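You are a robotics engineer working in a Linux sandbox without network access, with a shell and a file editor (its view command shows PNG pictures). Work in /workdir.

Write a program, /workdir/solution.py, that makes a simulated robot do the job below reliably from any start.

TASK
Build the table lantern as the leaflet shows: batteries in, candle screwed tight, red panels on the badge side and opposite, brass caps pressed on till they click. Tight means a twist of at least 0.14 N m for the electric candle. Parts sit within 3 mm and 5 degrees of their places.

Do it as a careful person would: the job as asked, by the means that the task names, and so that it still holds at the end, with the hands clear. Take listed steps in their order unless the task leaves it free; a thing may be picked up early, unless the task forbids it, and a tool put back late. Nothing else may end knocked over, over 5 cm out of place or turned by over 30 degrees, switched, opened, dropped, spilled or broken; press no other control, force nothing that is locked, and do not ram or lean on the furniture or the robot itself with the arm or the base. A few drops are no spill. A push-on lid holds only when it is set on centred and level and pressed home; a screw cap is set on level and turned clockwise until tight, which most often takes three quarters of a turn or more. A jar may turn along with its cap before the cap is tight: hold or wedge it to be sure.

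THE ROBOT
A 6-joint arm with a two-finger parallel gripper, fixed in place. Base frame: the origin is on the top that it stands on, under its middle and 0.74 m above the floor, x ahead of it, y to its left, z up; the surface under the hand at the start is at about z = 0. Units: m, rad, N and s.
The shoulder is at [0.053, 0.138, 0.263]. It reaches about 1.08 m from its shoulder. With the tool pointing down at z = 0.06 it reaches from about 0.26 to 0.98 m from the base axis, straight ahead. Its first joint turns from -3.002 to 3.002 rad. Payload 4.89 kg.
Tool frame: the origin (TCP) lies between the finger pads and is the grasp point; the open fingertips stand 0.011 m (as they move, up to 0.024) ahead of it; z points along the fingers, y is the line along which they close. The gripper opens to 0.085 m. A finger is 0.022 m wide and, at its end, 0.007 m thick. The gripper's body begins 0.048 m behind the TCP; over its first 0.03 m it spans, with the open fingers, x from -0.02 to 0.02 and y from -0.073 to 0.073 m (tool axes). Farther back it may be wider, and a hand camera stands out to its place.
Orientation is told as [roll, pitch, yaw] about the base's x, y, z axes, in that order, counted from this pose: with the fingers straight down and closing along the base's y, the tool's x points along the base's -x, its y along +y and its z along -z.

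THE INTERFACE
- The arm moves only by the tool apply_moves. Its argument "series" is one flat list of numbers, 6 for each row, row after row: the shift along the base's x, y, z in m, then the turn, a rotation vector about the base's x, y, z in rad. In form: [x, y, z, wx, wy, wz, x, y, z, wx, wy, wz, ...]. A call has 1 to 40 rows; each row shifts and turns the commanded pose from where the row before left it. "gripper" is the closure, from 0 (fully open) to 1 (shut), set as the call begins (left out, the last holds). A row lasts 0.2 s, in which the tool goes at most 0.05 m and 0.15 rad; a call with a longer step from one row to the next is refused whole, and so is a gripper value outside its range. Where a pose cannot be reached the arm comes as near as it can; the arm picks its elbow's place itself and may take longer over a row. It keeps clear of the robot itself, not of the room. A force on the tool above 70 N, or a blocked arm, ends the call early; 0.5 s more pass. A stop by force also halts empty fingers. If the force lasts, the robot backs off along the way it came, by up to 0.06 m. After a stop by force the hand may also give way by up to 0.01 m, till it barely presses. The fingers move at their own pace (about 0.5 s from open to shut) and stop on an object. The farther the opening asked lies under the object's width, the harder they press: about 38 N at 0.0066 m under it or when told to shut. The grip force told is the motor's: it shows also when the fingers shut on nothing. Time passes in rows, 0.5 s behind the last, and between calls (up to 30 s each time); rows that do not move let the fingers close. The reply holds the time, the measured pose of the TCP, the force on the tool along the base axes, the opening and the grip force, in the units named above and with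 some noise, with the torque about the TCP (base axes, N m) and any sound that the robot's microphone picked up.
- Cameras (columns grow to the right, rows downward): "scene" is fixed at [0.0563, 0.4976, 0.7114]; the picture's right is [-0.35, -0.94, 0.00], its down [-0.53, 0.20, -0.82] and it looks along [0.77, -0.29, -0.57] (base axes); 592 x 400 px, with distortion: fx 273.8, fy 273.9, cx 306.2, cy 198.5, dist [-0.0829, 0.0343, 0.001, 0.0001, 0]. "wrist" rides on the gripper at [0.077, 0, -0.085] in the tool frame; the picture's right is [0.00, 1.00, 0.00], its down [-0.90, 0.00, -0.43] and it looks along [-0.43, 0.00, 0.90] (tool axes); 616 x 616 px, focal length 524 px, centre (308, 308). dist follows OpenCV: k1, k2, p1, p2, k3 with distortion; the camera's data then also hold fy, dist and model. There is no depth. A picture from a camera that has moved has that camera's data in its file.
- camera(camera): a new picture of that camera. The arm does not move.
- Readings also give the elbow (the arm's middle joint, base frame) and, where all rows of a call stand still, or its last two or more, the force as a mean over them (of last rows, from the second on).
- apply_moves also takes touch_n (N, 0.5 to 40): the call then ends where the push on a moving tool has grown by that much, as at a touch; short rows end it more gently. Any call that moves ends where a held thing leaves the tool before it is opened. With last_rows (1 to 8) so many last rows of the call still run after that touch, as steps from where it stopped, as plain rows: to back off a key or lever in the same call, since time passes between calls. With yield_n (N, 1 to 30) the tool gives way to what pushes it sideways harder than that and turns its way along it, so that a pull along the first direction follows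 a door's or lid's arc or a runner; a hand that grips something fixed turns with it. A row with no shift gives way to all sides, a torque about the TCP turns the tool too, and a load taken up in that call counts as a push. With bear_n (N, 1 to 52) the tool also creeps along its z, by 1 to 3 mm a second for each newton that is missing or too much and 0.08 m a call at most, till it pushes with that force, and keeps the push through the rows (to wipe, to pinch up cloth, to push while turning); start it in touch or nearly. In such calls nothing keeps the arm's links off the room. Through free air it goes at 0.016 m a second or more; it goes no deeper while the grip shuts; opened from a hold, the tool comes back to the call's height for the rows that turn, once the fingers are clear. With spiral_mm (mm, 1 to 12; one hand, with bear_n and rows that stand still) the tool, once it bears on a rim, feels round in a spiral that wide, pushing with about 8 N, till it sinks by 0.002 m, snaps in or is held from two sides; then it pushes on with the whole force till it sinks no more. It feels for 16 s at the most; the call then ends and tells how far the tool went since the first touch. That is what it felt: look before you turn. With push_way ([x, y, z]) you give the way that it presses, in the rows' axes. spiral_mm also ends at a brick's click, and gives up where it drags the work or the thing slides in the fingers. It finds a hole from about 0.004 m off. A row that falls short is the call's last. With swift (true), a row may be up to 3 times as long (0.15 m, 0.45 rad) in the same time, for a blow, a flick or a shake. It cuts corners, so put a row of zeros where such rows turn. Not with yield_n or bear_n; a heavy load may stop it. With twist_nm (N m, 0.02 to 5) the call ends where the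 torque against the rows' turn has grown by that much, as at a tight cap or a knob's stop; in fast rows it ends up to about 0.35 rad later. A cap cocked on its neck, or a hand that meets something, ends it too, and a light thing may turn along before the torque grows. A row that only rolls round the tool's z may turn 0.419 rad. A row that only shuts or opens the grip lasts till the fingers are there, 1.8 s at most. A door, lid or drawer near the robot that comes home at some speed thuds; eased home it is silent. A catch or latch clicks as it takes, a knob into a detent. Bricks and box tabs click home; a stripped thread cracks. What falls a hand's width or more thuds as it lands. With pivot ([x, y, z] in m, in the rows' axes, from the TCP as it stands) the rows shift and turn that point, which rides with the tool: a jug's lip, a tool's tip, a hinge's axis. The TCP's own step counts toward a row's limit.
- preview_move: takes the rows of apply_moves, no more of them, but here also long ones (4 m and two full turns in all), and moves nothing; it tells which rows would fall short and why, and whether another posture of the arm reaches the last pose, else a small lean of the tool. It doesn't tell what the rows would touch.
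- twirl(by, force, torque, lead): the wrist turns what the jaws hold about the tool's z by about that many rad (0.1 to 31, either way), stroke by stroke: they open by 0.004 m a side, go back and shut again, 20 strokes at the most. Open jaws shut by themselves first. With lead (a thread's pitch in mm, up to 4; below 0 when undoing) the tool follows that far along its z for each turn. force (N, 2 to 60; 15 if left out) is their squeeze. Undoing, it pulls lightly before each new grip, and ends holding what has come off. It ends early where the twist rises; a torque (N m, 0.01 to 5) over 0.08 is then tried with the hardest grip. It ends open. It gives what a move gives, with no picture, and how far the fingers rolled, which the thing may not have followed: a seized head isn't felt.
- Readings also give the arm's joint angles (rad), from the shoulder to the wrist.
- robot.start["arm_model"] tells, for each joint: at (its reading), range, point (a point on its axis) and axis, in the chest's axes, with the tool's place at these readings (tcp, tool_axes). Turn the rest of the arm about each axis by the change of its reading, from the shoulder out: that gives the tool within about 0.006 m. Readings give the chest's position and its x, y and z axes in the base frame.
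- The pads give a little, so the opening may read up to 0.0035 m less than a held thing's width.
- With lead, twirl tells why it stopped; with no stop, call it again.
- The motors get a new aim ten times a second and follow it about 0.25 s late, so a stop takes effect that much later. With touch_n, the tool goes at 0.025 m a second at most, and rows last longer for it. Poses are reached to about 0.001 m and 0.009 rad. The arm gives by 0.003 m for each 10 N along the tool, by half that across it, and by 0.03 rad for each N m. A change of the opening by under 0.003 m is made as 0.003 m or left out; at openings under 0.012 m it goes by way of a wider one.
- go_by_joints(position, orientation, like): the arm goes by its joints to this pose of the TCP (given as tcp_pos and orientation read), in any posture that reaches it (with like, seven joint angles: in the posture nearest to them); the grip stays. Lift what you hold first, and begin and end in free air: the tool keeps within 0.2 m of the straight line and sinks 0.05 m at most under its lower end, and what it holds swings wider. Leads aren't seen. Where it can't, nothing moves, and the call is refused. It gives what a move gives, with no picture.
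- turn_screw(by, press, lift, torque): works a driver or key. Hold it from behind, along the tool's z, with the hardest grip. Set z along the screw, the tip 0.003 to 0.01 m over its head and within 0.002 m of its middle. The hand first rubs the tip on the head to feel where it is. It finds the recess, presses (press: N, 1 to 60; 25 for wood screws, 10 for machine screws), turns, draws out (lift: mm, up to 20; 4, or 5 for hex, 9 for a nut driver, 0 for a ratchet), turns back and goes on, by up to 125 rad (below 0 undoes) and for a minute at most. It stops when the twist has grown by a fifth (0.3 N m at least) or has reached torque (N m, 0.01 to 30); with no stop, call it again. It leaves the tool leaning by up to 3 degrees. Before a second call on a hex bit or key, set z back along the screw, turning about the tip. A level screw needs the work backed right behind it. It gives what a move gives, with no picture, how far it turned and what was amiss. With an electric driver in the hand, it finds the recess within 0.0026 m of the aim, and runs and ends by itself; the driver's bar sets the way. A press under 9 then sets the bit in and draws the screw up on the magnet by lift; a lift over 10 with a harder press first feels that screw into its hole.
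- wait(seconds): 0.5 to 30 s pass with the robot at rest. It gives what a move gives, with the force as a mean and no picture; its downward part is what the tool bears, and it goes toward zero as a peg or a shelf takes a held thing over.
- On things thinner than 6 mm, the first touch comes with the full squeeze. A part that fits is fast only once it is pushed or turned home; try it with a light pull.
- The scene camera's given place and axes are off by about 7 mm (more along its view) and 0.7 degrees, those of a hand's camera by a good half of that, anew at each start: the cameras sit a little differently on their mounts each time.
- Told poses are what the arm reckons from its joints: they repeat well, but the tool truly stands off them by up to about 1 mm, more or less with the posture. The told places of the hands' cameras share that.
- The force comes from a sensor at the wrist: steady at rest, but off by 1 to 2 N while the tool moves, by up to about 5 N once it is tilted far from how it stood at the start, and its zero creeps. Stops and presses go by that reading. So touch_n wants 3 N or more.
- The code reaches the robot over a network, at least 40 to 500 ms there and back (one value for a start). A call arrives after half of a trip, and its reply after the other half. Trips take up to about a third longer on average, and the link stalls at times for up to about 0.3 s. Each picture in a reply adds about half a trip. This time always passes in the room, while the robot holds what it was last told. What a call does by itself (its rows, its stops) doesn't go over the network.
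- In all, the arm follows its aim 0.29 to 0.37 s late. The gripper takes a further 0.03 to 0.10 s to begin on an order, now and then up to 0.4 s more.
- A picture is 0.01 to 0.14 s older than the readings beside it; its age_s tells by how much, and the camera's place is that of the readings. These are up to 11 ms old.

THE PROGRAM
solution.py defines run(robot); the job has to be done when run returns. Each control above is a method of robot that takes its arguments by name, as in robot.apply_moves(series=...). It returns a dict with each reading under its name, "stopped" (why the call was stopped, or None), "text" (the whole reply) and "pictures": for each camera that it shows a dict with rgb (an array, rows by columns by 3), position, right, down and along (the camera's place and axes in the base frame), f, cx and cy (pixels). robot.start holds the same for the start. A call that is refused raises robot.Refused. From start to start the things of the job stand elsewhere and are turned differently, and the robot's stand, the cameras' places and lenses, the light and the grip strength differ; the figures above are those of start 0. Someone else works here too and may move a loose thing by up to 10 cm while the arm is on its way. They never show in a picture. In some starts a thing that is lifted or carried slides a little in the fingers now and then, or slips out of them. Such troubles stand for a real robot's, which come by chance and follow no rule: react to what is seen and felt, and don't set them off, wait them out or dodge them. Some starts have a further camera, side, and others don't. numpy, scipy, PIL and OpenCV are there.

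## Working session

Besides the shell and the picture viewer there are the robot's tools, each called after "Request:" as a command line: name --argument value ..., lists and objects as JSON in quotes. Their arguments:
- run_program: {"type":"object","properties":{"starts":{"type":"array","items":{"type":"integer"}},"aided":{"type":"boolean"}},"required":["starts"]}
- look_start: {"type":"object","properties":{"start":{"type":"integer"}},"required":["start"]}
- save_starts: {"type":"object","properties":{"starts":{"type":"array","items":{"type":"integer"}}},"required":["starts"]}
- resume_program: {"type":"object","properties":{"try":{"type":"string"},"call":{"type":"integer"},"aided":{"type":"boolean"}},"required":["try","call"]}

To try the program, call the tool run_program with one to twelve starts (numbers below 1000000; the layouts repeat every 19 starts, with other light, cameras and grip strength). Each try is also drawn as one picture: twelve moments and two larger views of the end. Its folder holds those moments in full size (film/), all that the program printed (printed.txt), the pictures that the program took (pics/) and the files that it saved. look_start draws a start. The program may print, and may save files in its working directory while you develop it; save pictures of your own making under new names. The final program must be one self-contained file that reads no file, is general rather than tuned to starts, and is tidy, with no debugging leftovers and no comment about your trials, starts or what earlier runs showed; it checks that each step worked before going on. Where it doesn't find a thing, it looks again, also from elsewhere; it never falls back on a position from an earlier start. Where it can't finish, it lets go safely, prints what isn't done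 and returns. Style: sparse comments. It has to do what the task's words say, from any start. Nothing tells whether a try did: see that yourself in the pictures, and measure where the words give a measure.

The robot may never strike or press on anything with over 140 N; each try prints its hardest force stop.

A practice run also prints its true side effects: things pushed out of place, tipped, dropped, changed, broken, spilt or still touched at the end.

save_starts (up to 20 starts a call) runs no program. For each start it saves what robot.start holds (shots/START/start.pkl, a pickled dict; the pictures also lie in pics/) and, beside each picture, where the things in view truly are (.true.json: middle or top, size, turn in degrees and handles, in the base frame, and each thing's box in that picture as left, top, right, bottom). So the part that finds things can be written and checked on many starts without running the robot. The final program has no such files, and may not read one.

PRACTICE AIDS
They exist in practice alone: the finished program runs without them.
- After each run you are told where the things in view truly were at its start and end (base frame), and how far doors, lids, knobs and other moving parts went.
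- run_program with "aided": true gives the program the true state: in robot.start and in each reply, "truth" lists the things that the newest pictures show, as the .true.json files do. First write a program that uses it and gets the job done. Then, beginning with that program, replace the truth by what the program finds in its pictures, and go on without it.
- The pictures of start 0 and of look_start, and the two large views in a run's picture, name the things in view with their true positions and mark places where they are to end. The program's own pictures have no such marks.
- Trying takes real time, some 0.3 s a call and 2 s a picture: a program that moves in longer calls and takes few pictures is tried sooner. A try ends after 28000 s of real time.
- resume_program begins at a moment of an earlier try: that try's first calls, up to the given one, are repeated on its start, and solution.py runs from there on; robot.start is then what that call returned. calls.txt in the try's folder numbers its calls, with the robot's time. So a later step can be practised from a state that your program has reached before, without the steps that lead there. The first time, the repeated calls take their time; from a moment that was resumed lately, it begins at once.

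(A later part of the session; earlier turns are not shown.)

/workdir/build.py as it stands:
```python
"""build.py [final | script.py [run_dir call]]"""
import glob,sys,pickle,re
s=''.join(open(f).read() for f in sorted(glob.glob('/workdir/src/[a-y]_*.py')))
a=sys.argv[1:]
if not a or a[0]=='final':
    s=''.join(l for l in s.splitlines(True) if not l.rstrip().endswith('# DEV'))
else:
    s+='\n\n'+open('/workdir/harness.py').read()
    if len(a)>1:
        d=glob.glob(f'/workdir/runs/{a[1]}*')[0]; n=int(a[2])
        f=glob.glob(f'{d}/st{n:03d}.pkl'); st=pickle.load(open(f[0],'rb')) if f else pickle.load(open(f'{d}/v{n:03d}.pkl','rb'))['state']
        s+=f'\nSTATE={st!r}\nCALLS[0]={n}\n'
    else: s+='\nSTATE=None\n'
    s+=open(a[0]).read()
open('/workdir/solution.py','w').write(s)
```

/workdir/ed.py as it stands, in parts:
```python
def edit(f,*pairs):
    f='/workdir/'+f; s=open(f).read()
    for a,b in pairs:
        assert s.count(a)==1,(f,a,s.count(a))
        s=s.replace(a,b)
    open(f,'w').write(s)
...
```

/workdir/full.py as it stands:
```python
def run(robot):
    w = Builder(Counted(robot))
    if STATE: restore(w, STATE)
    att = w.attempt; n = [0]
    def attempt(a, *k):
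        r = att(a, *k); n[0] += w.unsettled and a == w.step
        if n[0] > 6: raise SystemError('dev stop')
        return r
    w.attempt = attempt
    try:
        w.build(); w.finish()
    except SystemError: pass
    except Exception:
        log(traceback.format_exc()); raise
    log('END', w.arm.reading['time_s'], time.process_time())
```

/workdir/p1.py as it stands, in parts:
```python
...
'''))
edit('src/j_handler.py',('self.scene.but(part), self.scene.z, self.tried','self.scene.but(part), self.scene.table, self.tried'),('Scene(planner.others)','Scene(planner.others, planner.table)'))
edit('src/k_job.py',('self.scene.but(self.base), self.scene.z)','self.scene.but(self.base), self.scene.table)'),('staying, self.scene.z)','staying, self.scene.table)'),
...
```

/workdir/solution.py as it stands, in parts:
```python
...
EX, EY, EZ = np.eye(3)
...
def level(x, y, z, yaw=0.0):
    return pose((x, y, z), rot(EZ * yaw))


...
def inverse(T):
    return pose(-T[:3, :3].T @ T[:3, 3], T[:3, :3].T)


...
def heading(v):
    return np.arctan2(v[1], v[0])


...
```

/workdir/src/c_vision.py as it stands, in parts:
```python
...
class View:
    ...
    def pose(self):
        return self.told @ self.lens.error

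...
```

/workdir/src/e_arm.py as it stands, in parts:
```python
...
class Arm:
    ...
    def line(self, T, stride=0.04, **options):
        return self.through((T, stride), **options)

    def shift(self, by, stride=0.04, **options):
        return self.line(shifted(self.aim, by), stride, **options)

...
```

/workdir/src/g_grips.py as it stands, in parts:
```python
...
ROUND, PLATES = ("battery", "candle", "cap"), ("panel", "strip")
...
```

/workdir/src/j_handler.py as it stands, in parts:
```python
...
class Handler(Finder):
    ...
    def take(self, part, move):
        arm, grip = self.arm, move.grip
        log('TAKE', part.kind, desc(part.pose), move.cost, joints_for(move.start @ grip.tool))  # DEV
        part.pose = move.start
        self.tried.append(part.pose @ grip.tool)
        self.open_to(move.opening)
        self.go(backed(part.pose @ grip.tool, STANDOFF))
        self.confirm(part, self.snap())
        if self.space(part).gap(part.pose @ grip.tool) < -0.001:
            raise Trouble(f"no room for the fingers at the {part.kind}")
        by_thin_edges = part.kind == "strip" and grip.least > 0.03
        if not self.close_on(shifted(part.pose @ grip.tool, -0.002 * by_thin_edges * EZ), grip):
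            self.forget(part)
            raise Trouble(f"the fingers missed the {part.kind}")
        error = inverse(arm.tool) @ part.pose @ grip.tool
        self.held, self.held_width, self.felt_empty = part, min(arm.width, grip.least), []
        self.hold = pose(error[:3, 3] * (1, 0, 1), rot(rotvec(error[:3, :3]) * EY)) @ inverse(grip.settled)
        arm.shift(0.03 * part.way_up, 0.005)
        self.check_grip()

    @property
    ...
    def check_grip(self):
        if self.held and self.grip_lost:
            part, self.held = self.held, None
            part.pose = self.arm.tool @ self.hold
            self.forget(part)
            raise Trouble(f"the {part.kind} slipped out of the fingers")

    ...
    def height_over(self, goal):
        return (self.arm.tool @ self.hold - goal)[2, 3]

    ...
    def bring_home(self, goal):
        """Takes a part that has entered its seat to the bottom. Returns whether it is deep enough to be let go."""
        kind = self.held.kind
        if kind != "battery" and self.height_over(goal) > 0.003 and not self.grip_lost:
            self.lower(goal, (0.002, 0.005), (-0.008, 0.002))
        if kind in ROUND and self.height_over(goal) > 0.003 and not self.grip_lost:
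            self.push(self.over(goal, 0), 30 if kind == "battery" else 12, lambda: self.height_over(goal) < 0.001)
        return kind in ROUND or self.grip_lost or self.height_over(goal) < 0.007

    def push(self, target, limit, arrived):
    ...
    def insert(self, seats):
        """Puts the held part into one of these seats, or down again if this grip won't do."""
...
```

```bash
cd /workdir && cat src/i_finder.py; cat alldry.sh; cat ed.py; cat harness.py
```

```text
# ---------------------------------------------------------------- keeping track of things

class Finder(Worker):
    def __init__(self, robot):
        super().__init__(robot)
        self.base, self.base_moved, self.base_checked = None, False, False
        self.last_seen, self.felt_empty, self.surveys = {}, [], 0

    @property
    def seated(self):
        return [t for t in self.scene.things if t.seat]

    def free_seats(self, kind=None):
        taken = [t.seat for t in self.seated]
        return [seat for seat in SEATS if seat not in taken and kind in (None, seat.kind)]

    def fresh_survey(self):
        """Views of the whole table. A swing to the right brings the shoulder forward, so the leaflet is sought first."""
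        offset, views, unsure = (0.0, 0.15, -0.15)[self.surveys % 3], [], not self.scene.all("leaflet")
        self.surveys += 1
        self.withdraw()
        for arcs in SURVEY:
            if views and not self.lens.cast.any():
                self.lens.cast = table_colour(views)
            if views and unsure:
                self.scene.find_leaflet(Plan(views, *WORK_AREA))
            views += self.survey(arcs, offset)
        if not views:
            raise Blocked("no place to look from")
        return views

    def look_round(self):
        self.lens.error = np.eye(4)
        views = self.fresh_survey()
        self.base = self.scene.find_base(Plan(views, *WORK_AREA), self.lens)
        if self.base is None:
            raise Trouble("the lantern's base is not to be seen")
        self.find_large_things(Plan(views, *WORK_AREA))
        if not self.scene.all("leaflet") and self.surveys < 3:
            raise Trouble("the leaflet is not to be seen")
        return views

    def find_parts(self, views):
        views += self.calibrate(views)
        plan = Plan(views, *WORK_AREA)
        self.find_large_things(plan)
        for kind in ("frame", "holder"):
            self.scene.add_found(kind, self.scene.find_flat(kind, plan), 1)
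        for kind in ("candle", "battery", "cap"):
            self.follow_hints(kind, views)
        log('\n' + '\n'.join('  ' + t.kind + ' ' + desc(t.pose) for t in self.scene.things))  # DEV
        turned_right = facing_badge(self.base.pose, views, self.scene.but(self.base))
        if turned_right is None or not all(self.scene.all(kind) for kind in RACKS):
            raise Trouble("the badge or a rack is not to be seen")
        self.base.pose, self.base_moved = turned_right, False
        for part in self.scene.all("post") + self.scene.all("panel"):
            views += self.read_marks(part, views)

    def find_large_things(self, plan):
        scene = self.scene
        scene.things, scene.table.z = [self.base] + scene.all("leaflet"), self.base.pose[2, 3]
        scene.find_leaflet(plan)
        for kind in RACKS:
            scene.find_rack(kind, plan)
        scene.table.find_outline(plan.views, scene.things)

    def calibrate(self, views):
        """Learns the table's height and colour and the camera's mounting from views round the base."""
        base, others, close = self.base, self.scene.but(self.base), []
        top = carry(base.pose, base.shape.edges[::8, 0])
        for _ in range(4):
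            close.append(self.look(top, 0.27, close, [base]))
        for reach in (0.012, 0.003):
            base.pose = fit(base.shape, base.pose, views + close, (0.01, 0.01, 0.01, 0, 0, 0.1), others,
                            reach=reach, lens=self.lens).pose
        for view in close:
            self.see_lantern(view)
        base.pose[2, 3] = self.scene.table.z = self.feel_height() - 0.035
        for reach in (0.005, 0.002):
            base.pose = fit(base.shape, base.pose, views + close, (0.01, 0.01, 0, 0.002, 0.002, 0.1), others,
                            reach=reach, lens=self.lens).pose
        log('felt base', desc(base.pose), self.lens.error[:3, 3] * 1e3, rotvec(self.lens.error[:3, :3]) * 1e3)  # DEV
        base.pose = level(*base.pose[:3, 3], heading(base.pose[:3, 0]))
        turn = np.linspace(0, 4 * PI, 120)
        ring = carry(base.pose, np.c_[np.cos(turn), np.sin(turn), 0 * turn] * np.linspace(0.12, 0.14, 120)[:, None])
        tints = tint_at(ring, views + close, self.scene.things)
        warmth = tints[:, 0] - tints[:, 2]
        self.lens.cast = self.lens.cast + np.median(tints[warmth < np.percentile(warmth, 60)], axis=0)
        return close

    def feel_height(self):
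        """Touches the base's top with the shut fingers and returns its height."""
        self.open_to(0)
        spots = [carry(self.base.pose, (0.033 * a, 0.033 * b, 0.035)) for a, b in CORNERS]
        poses = [pose(spot + (fingertip(0) + 0.012) * EZ, rot(EZ * yaw) @ DOWN)
                 for spot in spots for yaw in np.arange(8) * PI / 4]
        above = max(poses, key=self.space(self.base).gap)
        self.go(shifted(above, 0.04 * EZ))
        self.see_lantern(self.snap())
        touched = self.arm.through((above, 0.005), (shifted(above, -0.025 * EZ), 0.001), touch_n=4)
        height = self.arm.tool[2, 3] - fingertip(0)
        self.arm.fly(straight(self.arm.aim, shifted(above, 0.05 * EZ)))
        if not touched or abs(height - spots[0][2]) > 0.008:
            raise Trouble("the base is not where it was seen")
        return height

    def follow_hints(self, kind, views):
        """Adds the round things that these views hint at and that close looks from two sides bear out."""
        scene, visited, added = self.scene, [], []
        for hint in scene.find_round(kind, views):
            guess, close = Thing(kind, hint.pose), []
            if len(scene.all(kind)) == NEEDED[kind] or hint.score < CHANCE or len(visited) > 7:
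                break
            if scene.room_for(guess) and all(np.linalg.norm(guess.centre - spot) > 0.04 for spot in visited):
                visited.append(guess.centre)
                with contextlib.suppress(Blocked):
                    for _ in range(2):
                        close.append(self.look(carry(guess.pose, guess.shape.cloud), 0.25, close))
                fits = [f for f in scene.find_round(kind, close) if near(f.pose, hint.pose, 0.1, 4)] + [hint]
                added += scene.add_found(kind, fits, NEEDED[kind])
                log('  hint', kind, desc(hint.pose), hint.score, '->', fits[0].score, [desc(t.pose) for t in added[-1:]])  # DEV
        return added

    def read_marks(self, part, views):
        """Reads a panel's colour or where a post's grooves lie. Returns the closer views that this took."""
        closer = []
        while len(closer) < 6:
            if part.kind == "panel":
                reading = part.red = is_red(part.pose, views + closer, self.scene.things)
            else:
                reading = facing_grooves(part.pose, views + closer, self.scene.but(part), both=len(closer) < 3)
                part.pose = part.pose if reading is None else reading
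            if reading is not None:
                log('  marks', part.kind, len(closer))  # DEV
                return closer
            closer.append(self.look(part.centre[None] + 0.03 * EZ, 0.3, closer, [part]))
        self.forget(part)
        raise Trouble(f"the sides of a {part.kind} are not to be seen")

    def lantern_shape(self):
        back = inverse(self.base.pose)
        return Assembly([(t.shape, back @ t.pose) for t in [self.base] + self.seated])

    def move_lantern(self, T):
        change = level(*T[:2, 3], self.scene.z, heading(T[:3, 0])) @ inverse(self.base.pose)
        for thing in [self.base] + self.seated:
            thing.pose = change @ thing.pose

    def see_lantern(self, view):
        """The base's pose as this view shows it. A poor view will do only after a check from elsewhere."""
        found = fit(self.lantern_shape(), self.base.pose, [view], (0.002, 0.002, 0.0002, 0, 0, 0.01),
                    self.scene.but(self.base, *self.seated), reach=0.003)
        log('  lantern', diff(inverse(self.base.pose) @ found.pose), found.score, found.count)  # DEV
        if found.support > 1.5:
            return found.pose
        if self.base_checked:
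            return self.base.pose
        self.base_moved = True
        raise Trouble("the lantern does not show where it was")

    def find_lantern(self):
        base, views = self.base, []
        shape, others = self.lantern_shape(), self.scene.but(base, self.held, *self.seated)
        for _ in range(4):
            views.append(self.look(base.pose[None, :3, 3] + 0.1 * EZ, 0.38, views, [base] + self.seated))
            plan, fits = Plan(views, base.pose[:2, 3] - 0.3, base.pose[:2, 3] + 0.3), []
            for T in plan.matches(shape, level(0, 0, self.scene.z), PI / 2, 4) + [base.pose]:
                nearest = min((T @ turned(EZ, k * PI / 2) for k in range(4)), key=lambda P: apart(P, base.pose)[1])
                badged = facing_badge(nearest, views, others)
                fits.append(fit(shape, nearest if badged is None else badged, views, ON_TABLE, others, reach=0.006))
            best = max(fits, key=lambda f: f.score * (f.count > 100))
            log('find lantern', desc(best.pose), best.score, best.count)  # DEV
            if best.score > 0.42 and len(views) > 1:
                self.move_lantern(best.pose)
                self.base_moved, self.base_checked = False, True
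                return
        raise Trouble("the lantern is not to be seen")

    def forget(self, thing):
        self.last_seen[thing.kind] = np.r_[thing.centre[:2], self.scene.z]
        self.scene.things.remove(thing)

    def see_leaflet(self, leaflet):
        """Corrects the leaflet's pose after it has been moved."""
        views = []
        with contextlib.suppress(Blocked):
            for end in (-0.12, 0.12):
                views.append(self.look(carry(leaflet.pose, [(end, 0.12, 0.21)]), 0.3, (), [leaflet]))
        found = fit(leaflet.shape, leaflet.pose, views, ON_TABLE, self.scene.but(leaflet), reach=0.012)
        log('  seen', diff(inverse(leaflet.pose) @ found.pose), found.score, found.count)  # DEV
        if found.support > 1:
            leaflet.pose = found.pose

    def restock(self, kind):
        """Looks for a missing thing: round the spot where it was last, then all over the table."""
        spot, views = self.last_seen.pop(kind, None), []
        if kind == "leaflet":
            return self.scene.find_leaflet(Plan(self.fresh_survey(), *WORK_AREA))
        self.open_to(OPEN)
        if spot is not None:
            around = spot + 0.06 * np.array([(a, b, 0.2) for a, b in CORNERS + ((0, 0),)])
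            for _ in range(4):
                views.append(self.look(around, 0.3 + 1.2 * SHAPES[kind].radius, views))
                if len(views) > 1 and self.search(kind, views):
                    return
        if not self.search(kind, views + self.fresh_survey()):
            raise Trouble(f"a {kind} is not to be found")

    def search(self, kind, views):
        """Adds missing things of this kind that show in their rack, in a seat or on the table."""
        scene, wanted, added = self.scene, NEEDED[kind], []
        fits = [(fit_racked(part, views, scene.things), None) for part in scene.empty_slots(kind)]
        for seat in self.free_seats(kind):
            fits.append((fit(SHAPES[kind], self.base.pose @ seat.pose, views, (0.0005, 0.0005, 0.002, 0, 0, 0),
                             scene.things, reach=0.003), seat))
        log('  slots', [(round(f.score, 2), f.count) for f, _ in fits])  # DEV
        for found, seat in sorted(fits, key=lambda pair: -pair[0].score):
            if found.score > 0.55 and found.count > 40 and seat not in self.felt_empty and len(scene.all(kind)) < wanted:
                added.append(Thing(kind, self.base.pose @ seat.pose if seat else found.pose))
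                added[-1].seat = seat
                scene.things.append(added[-1])
        if kind in ROUND:
            added += self.follow_hints(kind, views)
        elif len(scene.all(kind)) < wanted:
            added += scene.add_found(kind, scene.find_astray(kind, views), wanted, astray=True)
        log('search', kind, [desc(t.pose) for t in added])  # DEV
        for part in added:
            if not part.seat and (kind == "panel" or (kind == "post" and part.upright)):
                self.read_marks(part, views)
        return added

    def confirm(self, part, view):
        """Corrects the pose of a part that is about to be taken."""
        before, rest = part.pose, Scene(self.scene.but(part), self.scene.table)
        if part.astray:
            found = fit(part.shape, before, [view], (0.002, 0.002, 0.0007, 0.02, 0.02, 0.04), rest.things)
        elif f"{part.kind} rack" in RACKS:
            found = fit(part.shape, before, [view], (0.001, 0.001, 0.0003, 0.01, 0.003, 0.01), rest.things, before, 0.002)
        else:
            turn = 0 if part.kind in ROUND and part.upright else 0.1
            found = fit(part.shape, before, [view], (0.004, 0.004, 0, 0, 0, turn), rest.things)
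        log('  confirm', diff(inverse(before) @ found.pose), found.score, found.count)  # DEV
        for rival in rest.find_round(part.kind, [view]) if part.kind in ROUND else ():
            other = Thing(part.kind, rival.pose)
            if rival.score > found.score + 0.1 and np.linalg.norm(other.centre - part.centre) < 0.04 and rest.room_for(other):
                log('  rival', desc(rival.pose), rival.score)  # DEV
                found = rival
        if found.score < least_score(part.kind) - 0.02:
            self.forget(part)
            raise Trouble(f"the {part.kind} is not where it was")
        part.pose = found.pose
        if not near(before, part.pose, 0.007, 0.3):
            raise Trouble(f"the {part.kind} has shifted")
#!/bin/bash
cd /workdir
python3 dry.py 025_start38 025_start39 025_start40 025_start43 025_start45 025_start46 026_start47 026_start48 026_start50 026_start51 026_start52 026_start53 026_start56 030_start63 030_start66 030_start68 030_start73 030_start74 030_start76 > o1.txt 2>&1 &
python3 dry.py 034_start120 034_start121 034_start122 034_start123 034_start124 034_start125 043_start126 043_start127 043_start128 043_start129 043_start130 043_start131 044_start132 044_start133 044_start134 044_start135 044_start136 045_start137 045_start139 045_start142 > o2.txt 2>&1
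wait; cat o1.txt o2.txt | sed "s/'leaflet'/L/g; s/{'the lantern is built': 1}/ok/" | cut -c1-200
def edit(f,*pairs):
    f='/workdir/'+f; s=open(f).read()
    for a,b in pairs:
        assert s.count(a)==1,(f,a,s.count(a))
        s=s.replace(a,b)
    open(f,'w').write(s)
def swap(f,start,end,new):
    f='/workdir/'+f; s=open(f).read(); a=s.index(start); b=s.index(end,a+1) if end else len(s)
    open(f,'w').write(s[:a]+new+s[b:])
# ---- development harness
import pickle, time, base64, zlib, traceback
np.set_printoptions(suppress=True, linewidth=200, precision=2)
CALLS = [0]
VERBOSE = [False]
def desc(T): return f'({T[0,3]*1e3:.1f},{T[1,3]*1e3:.1f},{T[2,3]*1e3:.1f}) yaw {np.degrees(heading(T[:3,0] if abs(T[2,2])>.7 else T[:3,2])):.1f} tilt {np.degrees(np.arccos(np.clip(T[2,2],-1,1))):.1f}'
def diff(T): return 'd(%.1f,%.1f,%.1f)mm r(%.0f,%.0f,%.0f)' % (*T[:3,3]*1e3, *rotvec(T[:3,:3])*1e3)
T0 = time.time()
def log(*a): print(f'[{CALLS[0]} {time.time()-T0:.0f}s]', *[f'{x:.3g}' if isinstance(x, float) else x for x in a], file=LOG, flush=True)
LOG = open('log.txt', 'w')
RAW = open('raw.txt', 'w')
class Counted:
    def __init__(s, robot): s._r = robot; s.start = robot.start; s.Refused = robot.Refused; s.truth = None
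    def __getattr__(s, name):
        def call(**k):
            r = getattr(s._r, name)(**k); CALLS[0] += 1
            s.truth = r.get('truth', s.truth)
            if 'tcp_pos' in r:
                ser = np.array(k.get('series', [0]*6)).reshape(-1, 6)
                print(CALLS[0], name[:5], len(ser), ser.sum(0)*1e3, {a: b for a, b in k.items() if a != 'series'}, 't', r['time_s'], np.array(r['tcp_pos'])*1e3, r['orientation'], 'F', r['contact_force'], 'M', r['torque'], 'w', r['width'], r['grasp_force'], r['stopped'], '|', ' '.join(l for l in r['text'].split('\n') if not l.startswith(('time_s', 'tcp_pos', 'orientation', 'contact_force', 'torque', 'width', 'grasp_force', 'joint angles', 'elbow', 'chest'))), file=RAW, flush=True)
            return r
        return call
_snap = Worker.snap
def snap(self):
    v = _snap(self); v.call = CALLS[0]
    pickle.dump(dict(jpg=cv2.imencode('.jpg', v.rgb, [1, 98, cv2.IMWRITE_JPEG_SAMPLING_FACTOR, cv2.IMWRITE_JPEG_SAMPLING_FACTOR_444])[1], told=v.told, tool=v.tool, width=self.arm.width, f=v.focal, mid=v.middle, state=state(self), truth=self.arm.robot.truth), open('v%03d.pkl' % CALLS[0], 'wb'))
    tr = self.arm.robot.truth
    if tr and self.held:
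        tr = tr['things'] if isinstance(tr, dict) else tr
        c = [t for t in tr if self.held.kind in t['name'] and 'rack' not in t['name'] and 'holder' not in t['name'] and 'centre' in t]
        if c:
            t = min(c, key=lambda t: np.linalg.norm(self.held.centre - t['centre'])); d = (t['centre'] - self.held.centre) * 1e3
            log('  true' if np.linalg.norm(d) < 2.2 else '  TRUE', d.round(1), 'tilt', t['tilt'])
    return v
Worker.snap = snap
def state(w):
    th = w.scene.things
    L = lambda v: v.tolist() if isinstance(v, (np.ndarray, np.generic)) else SEATS.index(v) if isinstance(v, Seat) else v
    return dict(err=w.lens.error.tolist(), cast=w.lens.cast.tolist(), z=float(w.scene.z), outline=L(w.scene.table.outline), aim=w.arm.aim.tolist(), held=th.index(w.held) if w.held in th else None, hold=None if w.hold is None else w.hold.tolist(),
        things=[{k: L(v) for k, v in t.__dict__.items() if k != 'shape'} for t in th], extra={k: L(v) for k, v in w.__dict__.items() if isinstance(v, (bool, int, float, str, np.ndarray)) and k != 'hold'},
        chores=[c.__name__ for c in w.chores], due={k: L(v) for k, v in w.leaflet_due.items()}, last_seen={k: L(v) for k, v in w.last_seen.items()})
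def save(w):
    pickle.dump(state(w), open('st%03d.pkl' % CALLS[0], 'wb'))
def restore(w, s):
    w.lens.error, w.lens.cast, w.scene.table.z, w.arm.aim = np.array(s['err']), np.array(s['cast'], np.float32), s['z'], np.array(s['aim'])
    w.scene.things = []; A = lambda d: {k: np.array(v) if isinstance(v, list) else v for k, v in d.items()}
    for d in s['things']:
        t = Thing(d['kind'], None); t.__dict__.update(A(d)); w.scene.things.append(t)
        if t.seat is not None: t.seat = SEATS[t.seat]
    w.base = (w.scene.all('base') or [None])[0]; w.held = None if s['held'] is None else w.scene.things[s['held']]; w.hold = None if s['hold'] is None else np.array(s['hold'])
    if s.get('outline'): w.scene.table.outline = cv2.boxPoints(cv2.minAreaRect(np.array(s['outline'], np.float32)))
    elif w.scene.all('post rack'):
        P = w.scene.all('post rack')[0].pose; P = level(*P[:3, 3], wrap(heading(P[:3, 1]), PI))
        w.scene.table.outline = carry(P, [(-.27, -.75, 0), (.31, -.75, 0), (.31, .33, 0), (-.27, .33, 0)])[:, :2].astype(np.float32)
    w.__dict__.update(A(s.get('extra', {}))); w.chores = [getattr(w, c) for c in s['chores']]; w.last_seen = A(s['last_seen']); w.leaflet_due = A(s.get('due', {}))
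```

```bash
cd /workdir && cp -r src src_bak_047 && python3 - <<'E'
import sys; sys.path.insert(0,'/workdir')
from ed import *
edit('src/j_handler.py',
("""        arm.shift(0.03 * part.way_up, 0.005)
        self.check_grip()
""","""        if part.kind in PLATES and not part.astray and part.pose[2, 2] < np.cos(0.06):
            self.unwedge(part)
        arm.shift(0.03 * part.way_up, 0.005)
        self.check_grip()

    def unwedge(self, plate):
        \"\"\"Rights a held plate that leans so far in its slot that it would jam.\"\"\"
        pivot = plate.pose @ pose(0.007 * EZ)
        righting = level(*pivot[:3, 3], heading(pivot[:3, 0])) @ inverse(pivot)
        self.arm.line(righting @ self.arm.aim, 0.003)
        plate.pose = righting @ plate.pose
"""),
("self.height_over(goal) < 0.007\n","self.height_over(goal) < (0.02 if kind in PLATES else 0.007)\n"))
edit('full.py',("n[0] > 6","n[0] > 14"))
E
time ./alldry.sh
```

```text
025_start38 27s down 1 slide [L, L] q [-1.2 -0.6] ok
025_start39 29s down 4 slide [L, L] q [-1.6 -0.1] ok
025_start40 22s down 1 slide [L, L] q [-1.6 -0.5] ok
025_start43 26s down 2 slide [L, L] q [-1.6 -0.3] ok
025_start45 34s down 3 slide [L, L] q [-1.7 -0.3] ok
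025_start46 31s down 3 slide [L, L] q [-1.5 -0.5] ok
026_start47 54s down 5 slide [L, L, L, L] q [-1.6 -0.4] ok
026_start48 23s down 3 slide [] q [-1.2 -0.2] ok
026_start50 21s down 3 slide ['base'] q [-1.1 -0.1] ok
026_start51 21s down 2 slide [] q [-1.2 -0.1] ok
026_start52 28s down 3 slide [L, L] q [-1.6 -0.3] ok
026_start53 28s down 2 slide [L, L] q [-1.6 -0.4] ok
026_start56 57s down 4 slide [L, L, L] q [-1.6 -0.9] ok
030_start63 40s down 2 slide [L, L, L] q [-1.6 -0.5] ok
030_start66 32s down 2 slide [L, L] q [-1.5 -0.8] ok
030_start68 20s down 0 slide [L, L] q [-1.6 -0.4] ok
030_start73 19s down 1 slide [L, L] q [-1.6 -0.2] ok
030_start74 30s down 2 slide [L, L] q [-1.8 -0.6] ok
Traceback (most recent call last):
  File "/workdir/dry.py", line 63, in <module>
    print(r,dry(first_state(r)),flush=True)
            ~~~^^^^^^^^^^^^^^^^
  File "/workdir/dry.py", line 49, in dry
    LOGS.clear(); w=Dry(Fake(np.array(s['aim']))); restore(w,s); t=time.time(); w.arm.robot.w=0
                                      ~^^^^^^^
TypeError: 'NoneType' object is not subscriptable
034_start120 38s down 2 slide [L, L, L] q [-1.7 -0.5] ok
034_start121 10s down 0 slide [L, L] q [-1.7 -0.3] {'restock cap': 1}
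034_start122 32s down 4 slide [L, L] q [-1.7 -0.2] ok
034_start123 47s down 2 slide [L, L] q [-1.5 -0.1] ok
034_start124 25s down 3 slide [L, L] q [-1.8 -0.2] ok
034_start125 18s down 0 slide [L, L] q [-1.7 -0.4] ok
043_start126 24s down 1 slide ['base'] q [-1.1 -0.1] ok
043_start127 21s down 2 slide [] q [-1.3 -0.2] ok
043_start128 28s down 3 slide [L, L] q [-1.6 -0.3] ok
043_start129 23s down 1 slide [L, L] q [-1.7 -0.5] ok
043_start130 22s down 1 slide [] q [-1.1 -0.2] ok
043_start131 31s down 3 slide [L, L] q [-1.8 -0.4] ok
044_start132 46s down 3 slide [L, L, L] q [-1.7 -0.7] ok
044_start133 29s down 1 slide ['base', L] q [-1.2 -0.6] ok
044_start134 26s down 4 slide [L, L] q [-1.7 -0.1] ok
044_start135 21s down 1 slide [L, L] q [-1.7 -0.3] ok
044_start136 26s down 4 slide [L, L] q [-1.7 -0.1] ok
045_start137 32s down 2 slide [L, L, L] q [-1.6 -0.4] ok
045_start139 39s down 2 slide [L, L, L] q [-1.7 -0.4] ok
045_start142 38s down 2 slide [L, L] q [-1.4 -0.1] ok
real	9m38.505s
user	18m6.598s
sys	0m12.085s
```

```bash
cd /workdir && python3 build.py full.py
```

```text
(no output)
```

Request:
run_program --starts '[154,155,158,168,169,170]' --aided true

```text
start 154: the program ran to its end; ended at 1256 s after 471 calls; force stops 0; side effects: none; picture: runs/048_start154/film.png
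truly, at the start (base frame, m): lantern base middle [0.694, -0.346, 0.048], turned -115.0 degrees; lantern battery middle [0.67, -0.207, 0.045], turned 152.0 degrees; lantern battery middle [0.805, -0.176, 0.045], turned -50.0 degrees; grooved post middle [0.59, -0.148, 0.122], turned 90.0 degrees; grooved post middle [0.59, -0.092, 0.122], turned 180.0 degrees; grooved post middle [0.59, -0.038, 0.122], turned 90.0 degrees; grooved post middle [0.59, 0.017, 0.122], turned 0.0 degrees; red paper panel middle [0.63, -0.665, 0.08], turned 180.0 degrees; lattice strip middle [0.795, -0.663, 0.043], turned 180.0 degrees; blue paper panel middle [0.63, -0.61, 0.08], turned -180.0 degrees; lattice strip middle [0.795, -0.608, 0.043], turned 180.0 degrees; red paper panel middle [0.63, -0.555, 0.08], turned 180.0 degrees; lattice strip middle [0.795, -0.553, 0.043], turned 180.0 degrees; blue paper panel middle [0.63, -0.495, 0.08], turned -180.0 degrees; lattice strip middle [0.795, -0.498, 0.043], turned 180.0 degrees; lantern top frame middle [0.811, 0.104, 0.045], turned 74.0 degrees
truly, at the end (base frame, m): lantern base middle [0.685, -0.346, 0.048], turned -114.0 degrees; grooved post middle [0.714, -0.422, 0.131], turned 66.0 degrees; grooved post middle [0.761, -0.316, 0.131], turned 156.0 degrees; grooved post middle [0.608, -0.376, 0.131], turned -24.0 degrees; grooved post middle [0.655, -0.269, 0.131], turned -114.0 degrees; red paper panel middle [0.738, -0.369, 0.111], turned 66.0 degrees; lattice strip middle [0.632, -0.323, 0.186], turned -114.0 degrees; blue paper panel middle [0.662, -0.399, 0.111], turned -24.0 degrees; lattice strip middle [0.738, -0.369, 0.186], turned 66.0 degrees; red paper panel middle [0.632, -0.323, 0.111], turned -114.0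 degrees; lattice strip middle [0.662, -0.399, 0.186], turned -24.0 degrees; blue paper panel middle [0.709, -0.293, 0.111], turned -24.0 degrees; lattice strip middle [0.709, -0.293, 0.186], turned -24.0 degrees; lantern top frame middle [0.685, -0.346, 0.23], turned 67.0 degrees; electric candle middle [0.685, -0.346, 0.103], turned 61.0 degrees; corner cap middle [0.655, -0.269, 0.228], turned 161.0 degrees
setback: the lantern does not show where it was
setback: the fingers missed the cap
the lantern is built

start 155: the program ran to its end; ended at 1159 s after 483 calls; force stops 0; side effects: none; picture: runs/048_start155/film.png
truly, at the start (base frame, m): lantern base middle [0.66, -0.329, 0.048], turned 171.0 degrees; lantern battery middle [0.545, -0.209, 0.045], turned 152.0 degrees; lantern battery middle [0.847, -0.224, 0.045], turned -47.0 degrees; grooved post middle [0.59, -0.148, 0.122], turned 90.0 degrees; grooved post middle [0.59, -0.092, 0.122], turned 180.0 degrees; grooved post middle [0.59, -0.038, 0.122], turned 90.0 degrees; grooved post middle [0.59, 0.017, 0.122], turned 0.0 degrees; red paper panel middle [0.63, -0.665, 0.08], turned -180.0 degrees; lattice strip middle [0.795, -0.663, 0.043], turned -180.0 degrees; blue paper panel middle [0.63, -0.61, 0.08], turned -180.0 degrees; lattice strip middle [0.795, -0.608, 0.043], turned -180.0 degrees; red paper panel middle [0.63, -0.555, 0.08], turned -180.0 degrees; lattice strip middle [0.795, -0.553, 0.043], turned -180.0 degrees; blue paper panel middle [0.63, -0.495, 0.08], turned -180.0 degrees; lattice strip middle [0.795, -0.498, 0.043], turned -180.0 degrees; lantern top frame middle [0.764, -0.026, 0.045], turned 97.0 degrees
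truly, at the end (base frame, m): lantern base middle [0.66, -0.328, 0.048], turned 171.0 degrees; lantern battery middle [0.652, -0.327, 0.081], turned -26.0 degrees; lantern battery middle [0.669, -0.329, 0.081], turned 124.0 degrees; grooved post middle [0.708, -0.394, 0.131], turned 81.0 degrees; grooved post middle [0.726, -0.28, 0.131], turned 171.0 degrees; grooved post middle [0.594, -0.376, 0.131], turned -9.0 degrees; grooved post middle [0.612, -0.262, 0.131], turned -99.0 degrees; red paper panel middle [0.651, -0.386, 0.111], turned -9.0 degrees; lattice strip middle [0.717, -0.337, 0.186], turned 81.0 degrees; blue paper panel middle [0.717, -0.337, 0.111], turned 81.0 degrees; lattice strip middle [0.651, -0.385, 0.186], turned -9.0 degrees; red paper panel middle [0.669, -0.271, 0.111], turned 171.0 degrees; lattice strip middle [0.669, -0.271, 0.186], turned 171.0 degrees; blue paper panel middle [0.603, -0.319, 0.111], turned -99.0 degrees; lattice strip middle [0.603, -0.319, 0.186], turned -99.0 degrees; lantern top frame middle [0.66, -0.328, 0.23], turned 171.0 degrees
the lantern is built

start 158: the program ran to its end; ended at 1779 s after 798 calls; force stops 0; side effects: an knob0 on the floor; picture: runs/048_start158/film.png
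truly, at the start (base frame, m): lantern base middle [0.736, -0.372, 0.048], turned 68.0 degrees; lantern battery middle [0.892, -0.364, 0.045], turned 2.0 degrees; lantern battery middle [0.886, -0.276, 0.045], turned -49.0 degrees; grooved post middle [0.59, -0.198, 0.122], turned 90.0 degrees; grooved post middle [0.59, -0.142, 0.122], turned 180.0 degrees; grooved post middle [0.59, -0.088, 0.122], turned 90.0 degrees; grooved post middle [0.59, -0.033, 0.122], turned 0.0 degrees; red paper panel middle [0.63, -0.715, 0.08], turned 180.0 degrees; lattice strip middle [0.795, -0.713, 0.043], turned 180.0 degrees; blue paper panel middle [0.63, -0.66, 0.08], turned -180.0 degrees; lattice strip middle [0.795, -0.658, 0.043], turned 180.0 degrees; red paper panel middle [0.63, -0.605, 0.08], turned 180.0 degrees; lattice strip middle [0.795, -0.603, 0.043], turned 180.0 degrees; blue paper panel middle [0.63, -0.545, 0.08], turned -180.0 degrees; lattice strip middle [0.795, -0.548, 0.043], turned 180.0 degrees; lantern top frame middle [0.798, -0.008, 0.045], turned 170.0 degrees
truly, at the end (base frame, m): lantern base middle [0.735, -0.372, 0.048], turned 68.0 degrees; grooved post middle [0.767, -0.447, 0.131], turned 68.0 degrees; grooved post middle [0.811, -0.339, 0.131], turned 158.0 degrees; grooved post middle [0.703, -0.296, 0.131], turned -112.0 degrees; grooved post middle [0.66, -0.404, 0.131], turned -22.0 degrees; red paper panel middle [0.789, -0.394, 0.111], turned 68.0 degrees; blue paper panel middle [0.714, -0.426, 0.111], turned -22.0 degrees; lattice strip middle [0.757, -0.318, 0.186], turned 158.0 degrees; red paper panel middle [0.682, -0.35, 0.111], turned -112.0 degrees; lattice strip middle [0.789, -0.393, 0.186], turned 68.0 degrees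; blue paper panel middle [0.757, -0.318, 0.111], turned -22.0 degrees; lantern top frame middle [0.736, -0.372, 0.23], turned 68.0 degrees; electric candle middle [0.735, -0.372, 0.103], turned -72.0 degrees; corner cap middle [0.657, -0.011, 0.029], turned -88.0 degrees; corner cap middle [0.687, 0.13, 0.029], turned 149.0 degrees; corner cap middle [0.572, -0.257, 0.029], turned -128.0 degrees
setback: the cap slipped out of the fingers
setback: a cap is not to be found
setback: a cap is not to be found
setback: a cap is not to be found
setback: a cap is not to be found
setback: a cap is not to be found
setback: a cap is not to be found
setback: a cap is not to be found
setback: a cap is not to be found
setback: a cap is not to be found
setback: a cap is not to be found
setback: a cap is not to be found
setback: a cap is not to be found
setback: a cap is not to be found
setback: a cap is not to be found

start 168: the program ran to its end; ended at 1239 s after 460 calls; force stops 0; side effects: none; picture: runs/048_start168/film.png
truly, at the start (base frame, m): lantern base middle [0.716, -0.311, 0.048], turned 26.0 degrees; lantern battery middle [0.654, 0.116, 0.045], turned -105.0 degrees; lantern battery middle [0.795, -0.061, 0.045], turned -115.0 degrees; grooved post middle [0.59, -0.148, 0.122], turned 90.0 degrees; grooved post middle [0.59, -0.092, 0.122], turned 180.0 degrees; grooved post middle [0.59, -0.038, 0.122], turned 90.0 degrees; grooved post middle [0.59, 0.017, 0.122], turned 0.0 degrees; red paper panel middle [0.63, -0.665, 0.08], turned 180.0 degrees; lattice strip middle [0.795, -0.662, 0.043], turned 180.0 degrees; blue paper panel middle [0.63, -0.61, 0.08], turned -180.0 degrees; lattice strip middle [0.795, -0.607, 0.043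], turned 180.0 degrees; red paper panel middle [0.63, -0.555, 0.08], turned 180.0 degrees; lattice strip middle [0.795, -0.552, 0.043], turned 180.0 degrees; blue paper panel middle [0.63, -0.495, 0.08], turned -180.0 degrees; lattice strip middle [0.795, -0.497, 0.043], turned 180.0 degrees; lantern top frame middle [0.797, 0.093, 0.045], turned -118.0 degrees
truly, at the end (base frame, m): lantern base middle [0.716, -0.311, 0.048], turned 26.0 degrees; lantern battery middle [0.708, -0.314, 0.08], turned -79.0 degrees; lantern battery middle [0.723, -0.307, 0.08], turned -89.0 degrees; grooved post middle [0.794, -0.338, 0.131], turned 116.0 degrees; grooved post middle [0.743, -0.233, 0.131], turned -154.0 degrees; grooved post middle [0.689, -0.388, 0.131], turned 26.0 degrees; grooved post middle [0.639, -0.283, 0.131], turned -64.0 degrees; red paper panel middle [0.741, -0.363, 0.111], turned 26.0 degrees; lattice strip middle [0.691, -0.259, 0.186], turned -154.0 degrees; blue paper panel middle [0.769, -0.286, 0.111], turned 115.0 degrees; lattice strip middle [0.741, -0.363, 0.186], turned 26.0 degrees; red paper panel middle [0.692, -0.258, 0.111], turned -154.0 degrees; lattice strip middle [0.768, -0.286, 0.186], turned 116.0 degrees; blue paper panel middle [0.664, -0.336, 0.111], turned -65.0 degrees; lattice strip middle [0.664, -0.336, 0.186], turned -65.0 degrees; lantern top frame middle [0.716, -0.31, 0.23], turned -154.0 degrees
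setback: stopped in row 4: the held thing left the tool; the commanded pose is now the measured one
setback: the frame slipped out of the fingers
the lantern is built

start 169: the program ran to its end; ended at 1358 s after 536 calls; force stops 0; side effects: none; picture: runs/048_start169/film.png
truly, at the start (base frame, m): lantern base middle [0.56, -0.365, 0.048], turned -99.0 degrees; lantern battery middle [0.682, -0.273, 0.045], turned 164.0 degrees; lantern battery middle [0.694, -0.125, 0.045], turned 8.0 degrees; grooved post middle [0.54, -0.148, 0.122], turned 90.0 degrees; grooved post middle [0.54, -0.092, 0.122], turned 180.0 degrees; grooved post middle [0.54, -0.038, 0.122], turned 90.0 degrees; grooved post middle [0.54, 0.017, 0.122], turned 0.0 degrees; red paper panel middle [0.58, -0.665, 0.08], turned 180.0 degrees; lattice strip middle [0.745, -0.663, 0.043], turned 180.0 degrees; blue paper panel middle [0.58, -0.61, 0.08], turned -180.0 degrees; lattice strip middle [0.745, -0.608, 0.043], turned 180.0 degrees; red paper panel middle [0.58, -0.555, 0.08], turned 180.0 degrees; lattice strip middle [0.745, -0.553, 0.043], turned 180.0 degrees; blue paper panel middle [0.58, -0.495, 0.08], turned -180.0 degrees; lattice strip middle [0.745, -0.498, 0.043], turned 180.0 degrees; lantern top frame middle [0.715, 0.137, 0.045], turned 145.0 degrees
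truly, at the end (base frame, m): lantern base middle [0.56, -0.365, 0.048], turned -99.0 degrees; grooved post middle [0.608, -0.431, 0.131], turned 81.0 degrees; grooved post middle [0.626, -0.317, 0.131], turned 171.0 degrees; grooved post middle [0.493, -0.413, 0.131], turned -9.0 degrees; grooved post middle [0.511, -0.298, 0.131], turned -99.0 degrees; red paper panel middle [0.617, -0.374, 0.111], turned 81.0 degrees; lattice strip middle [0.569, -0.307, 0.186], turned 171.0 degrees; blue paper panel middle [0.551, -0.422, 0.111], turned -9.0 degrees; lattice strip middle [0.502, -0.356, 0.186], turned -99.0 degrees; red paper panel middle [0.502, -0.356, 0.111], turned -99.0 degrees; lattice strip middle [0.617, -0.374, 0.186], turned 81.0 degrees; blue paper panel middle [0.569, -0.308, 0.111], turned 171.0 degrees; lattice strip middle [0.551, -0.422, 0.186], turned -9.0 degrees; lantern top frame middle [0.559, -0.364, 0.23], turned -99.0 degrees; electric candle middle [0.56, -0.365, 0.103], turned 32.0 degrees; corner cap middle [0.626, -0.317, 0.228], turned 172.0 degrees
setback: stopped in row 4: the held thing left the tool; the commanded pose is now the measured one
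setback: the post slipped out of the fingers
setback: stopped in row 25: the held thing left the tool; the commanded pose is now the measured one
setback: the post slipped out of the fingers
setback: the post is not where it was
setback: stopped in row 4: the held thing left the tool; the commanded pose is now the measured one
setback: the strip slipped out of the fingers
the lantern is built

start 170: the program ran to its end; ended at 1452 s after 569 calls; force stops 0; side effects: none; picture: runs/048_start170/film.png
truly, at the start (base frame, m): lantern base middle [0.678, -0.339, 0.048], turned 89.0 degrees; lantern battery middle [0.533, -0.09, 0.045], turned 171.0 degrees; lantern battery middle [0.784, -0.379, 0.045], turned -147.0 degrees; grooved post middle [0.59, -0.148, 0.122], turned 90.0 degrees; grooved post middle [0.59, -0.092, 0.122], turned 180.0 degrees; grooved post middle [0.59, -0.038, 0.122], turned 90.0 degrees; grooved post middle [0.59, 0.017, 0.122], turned 0.0 degrees; red paper panel middle [0.63, -0.665, 0.08], turned 180.0 degrees; lattice strip middle [0.795, -0.662, 0.043], turned 180.0 degrees; blue paper panel middle [0.63, -0.61, 0.08], turned -180.0 degrees; lattice strip middle [0.795, -0.607, 0.043], turned 180.0 degrees; red paper panel middle [0.63, -0.555, 0.08], turned 180.0 degrees; lattice strip middle [0.795, -0.552, 0.043], turned 180.0 degrees; blue paper panel middle [0.63, -0.495, 0.08], turned -180.0 degrees; lattice strip middle [0.795, -0.497, 0.043], turned 180.0 degrees; lantern top frame middle [0.711, 0.058, 0.045], turned 103.0 degrees
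truly, at the end (base frame, m): lantern base middle [0.678, -0.339, 0.048], turned 89.0 degrees; grooved post middle [0.734, -0.398, 0.131], turned 88.0 degrees; grooved post middle [0.737, -0.282, 0.131], turned 179.0 degrees; grooved post middle [0.618, -0.395, 0.131], turned -1.0 degrees; grooved post middle [0.621, -0.28, 0.131], turned -91.0 degrees; red paper panel middle [0.736, -0.341, 0.111], turned 89.0 degrees; lattice strip middle [0.676, -0.397, 0.186], turned 179.0 degrees; blue paper panel middle [0.676, -0.397, 0.111], turned -1.0 degrees; lattice strip middle [0.679, -0.281, 0.186], turned 179.0 degrees; red paper panel middle [0.62, -0.337, 0.111], turned -91.0 degrees; lattice strip middle [0.62, -0.337, 0.186], turned -91.0 degrees; blue paper panel middle [0.679, -0.281, 0.111], turned 179.0 degrees; lattice strip middle [0.736, -0.341, 0.186], turned 88.0 degrees; lantern top frame middle [0.678, -0.338, 0.23], turned 89.0 degrees; electric candle middle [0.678, -0.339, 0.103], turned -114.0 degrees; corner cap middle [0.618, -0.395, 0.228], turned -172.0 degrees
setback: stopped in row 4: the held thing left the tool; the commanded pose is now the measured one
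setback: the cap slipped out of the fingers
setback: the panel is not where it was
setback: the cap slipped out of the fingers
setback: stopped in row 11: the held thing left the tool; the commanded pose is now the measured one
setback: the cap slipped out of the fingers
setback: stopped in row 20: the held thing left the tool; the commanded pose is now the measured one
setback: the cap slipped out of the fingers
the lantern is built
```

```bash
cd /workdir && cat lg.sh rec.sh raw.sh; grep -n -B14 -A6 "SETBACK the cap slipped" runs/048_start158/log.txt | cut -c1-200 | head -60; cat sl.py
```

```text
#!/bin/bash
# lg.sh run [grep]
cat runs/$1*/log.txt | grep -vE "^  [a-z]" | sed -E 's/^\[([0-9]+) [0-9]+s\] */\1 /; s/ +/ /g; s/\[ /[/g; s/ \]/]/g; s/mm r/r/g; s/-0([,)])/0\1/g; s/np.float64//g' | grep -E "${2:-.}"
#!/bin/bash
# only lines that concern recovery
python3 - "$@" <<'PY'
import sys,re,glob
L=open(glob.glob(f'/workdir/runs/{sys.argv[1]}*')[0]+'/log.txt').read().split('\n')
a=int(sys.argv[2]) if sys.argv[2:] else 0; b=int(sys.argv[3]) if sys.argv[3:] else 9999
show=False; last=None; started=False
for l in L:
    m=re.match(r'\[(\d+) \d+s\] *(.*)',l)
    if not m: 
        if 'Error' in l or 'File' in l: print(l)
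        continue
    n,t=int(m[1]),m[2]
    if t.startswith(('INJECTED','SETBACK')): show=started=True
    if t.startswith('TAKE'):
        z=float(re.search(r',([-\d.]+)\)',t)[1]); tilt=float(re.search(r'tilt ([\d.]+)',t)[1]); k=t.split()[1]
        show=started and not (k in('post','panel','strip') and tilt<6 and (23<z<25.6 or 3<z<5.6))
    if show and a<=n<=b and not t.startswith(('lantern','true','push','slots','SETBACK dropped','seen','slid','twist')) and 'slipped out' not in t and t!=last:
        last=t; t=re.sub(r' \[[-\d. ]{22,}\]$','',t); t=re.sub(r'(\d\d)\.\d',r'\1',t); t=re.sub(r' +',' ',t).replace('mm r','r')
        print(n,t[:110])
PY
#!/bin/bash
# raw.sh run from to
awk -v a=$2 -v b=$3 '$1>=a && $1<=b' runs/$1*/raw.txt | sed -E "s/joints allow a turn about the tool's z of: \[[^]]*\]//; s/ +/ /g; s/\[ /[/g; s/the force on the tool changed by as much as was asked; the commanded pose now lies on the row's line, as far along as the tool got/TOUCH/g; s/, /,/g; s/ None \|/|/; s/0\. 0\. 0\. *\]/]/; s/^([0-9]+) apply/\1/" | awk -F'|' '{ if (length($2)>12 && index($1, substr($2,3,30))>0) print $1; else print $0 }'
262-[392 1065s]   hold d(-0.1,0.2,-0.4)mm r(-1,5,-0) 0.887 170
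263-[392 1066s]   lantern d(-0.1,-0.2,0.3)mm r(0,0,0) 0.557 414
264-[393 1071s]   lower d(0.7,-0.1,8.4)mm r(-1,0,1) [ 0.3 -0.1  0.2]
265-[394 1076s]   lower d(0.4,-0.8,0.1)mm r(-1,-1,1) [0.4 0.4 1.6]
266-[396 1080s] TAKE cap (713.2,-196.6,29.5) yaw 81.4 tilt 90.0 0.859 [-0.2   0.9   1.6   2.55  2.34  1.5 ]
267-[399 1085s]   confirm d(0.0,-0.0,1.1)mm r(-17,0,-0) 0.673 52
268-[401 1089s]   gripped 0.0161 d(-0.3,1.8,-1.4)mm r(1,2,3) [-1.6  1.2  4.7] 31.6
269-[402 1091s] PUT 17 [-0.36  0.85  1.13  2.22  2.34 -1.91]
270-[405 1102s]   hold d(-0.3,0.1,0.0)mm r(0,-2,0) 0.602 27
271-[405 1102s]   lantern d(-0.1,-0.6,-0.1)mm r(0,0,-0) 0.556 367
272-[406 1105s]   lower d(1.3,-1.2,14.0)mm r(-6,4,-5) [-2.6  0.9  4.2]
273-[408 1108s]   hold d(-0.0,0.1,0.0)mm r(-0,-3,0) 0.581 27
274-[408 1108s]   lantern d(0.2,0.3,-0.2)mm r(0,0,1) 0.57 360
275-[409 1112s]   lower d(0.9,-1.5,13.5)mm r(-0,1,0) [-2.7  0.9  3. ]
276:[409 1112s] SETBACK the cap slipped out of the fingers
277-[415 1127s]   slots [(0.0, 0), (0.0, 0), (0.0, 0), (0.0, 0)]
278-[419 1134s]   hint cap (605.2,-200.3,46.5) yaw 0.0 tilt 0.0 0.378 -> 0.163 []
279-[419 1134s] search cap []
280-[421 1137s]   slots [(0.0, 0), (0.0, 0), (0.0, 0), (0.0, 0)]
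281-[425 1143s]   hint cap (605.2,-200.3,46.5) yaw 0.0 tilt 0.0 0.378 -> 0.378 []
282-[425 1143s] search cap []
import glob,re,collections
takes=collections.Counter(); out=[]
for f in sorted(glob.glob('runs/0[2-9]*/log.txt')):
    L=open(f).read().split('\n'); kind=None; ev=[]
    for l in L:
        m=re.match(r'\[(\d+) \d+s\] *(.*)',l)
        if not m: continue
        t=m[2]
        if t.startswith('TAKE'): kind=t.split()[1]; tk=t; inj=False
        if t.startswith('gripped') and kind: takes[kind]+=1; w=t.split()[1]
        if t.startswith('INJECTED'): inj=True
        if 'slipped out' in t and not inj: ev.append(f"{kind}@{m[1]}(w{w},c{re.search(r'tilt [0-9.]+ ([0-9.e-]+)',tk)[1]})")
        if t.startswith('SLID '): ev.append(f'slid:{kind}')
    if ev: print(f.split('/')[1],*ev)
print(takes)
```

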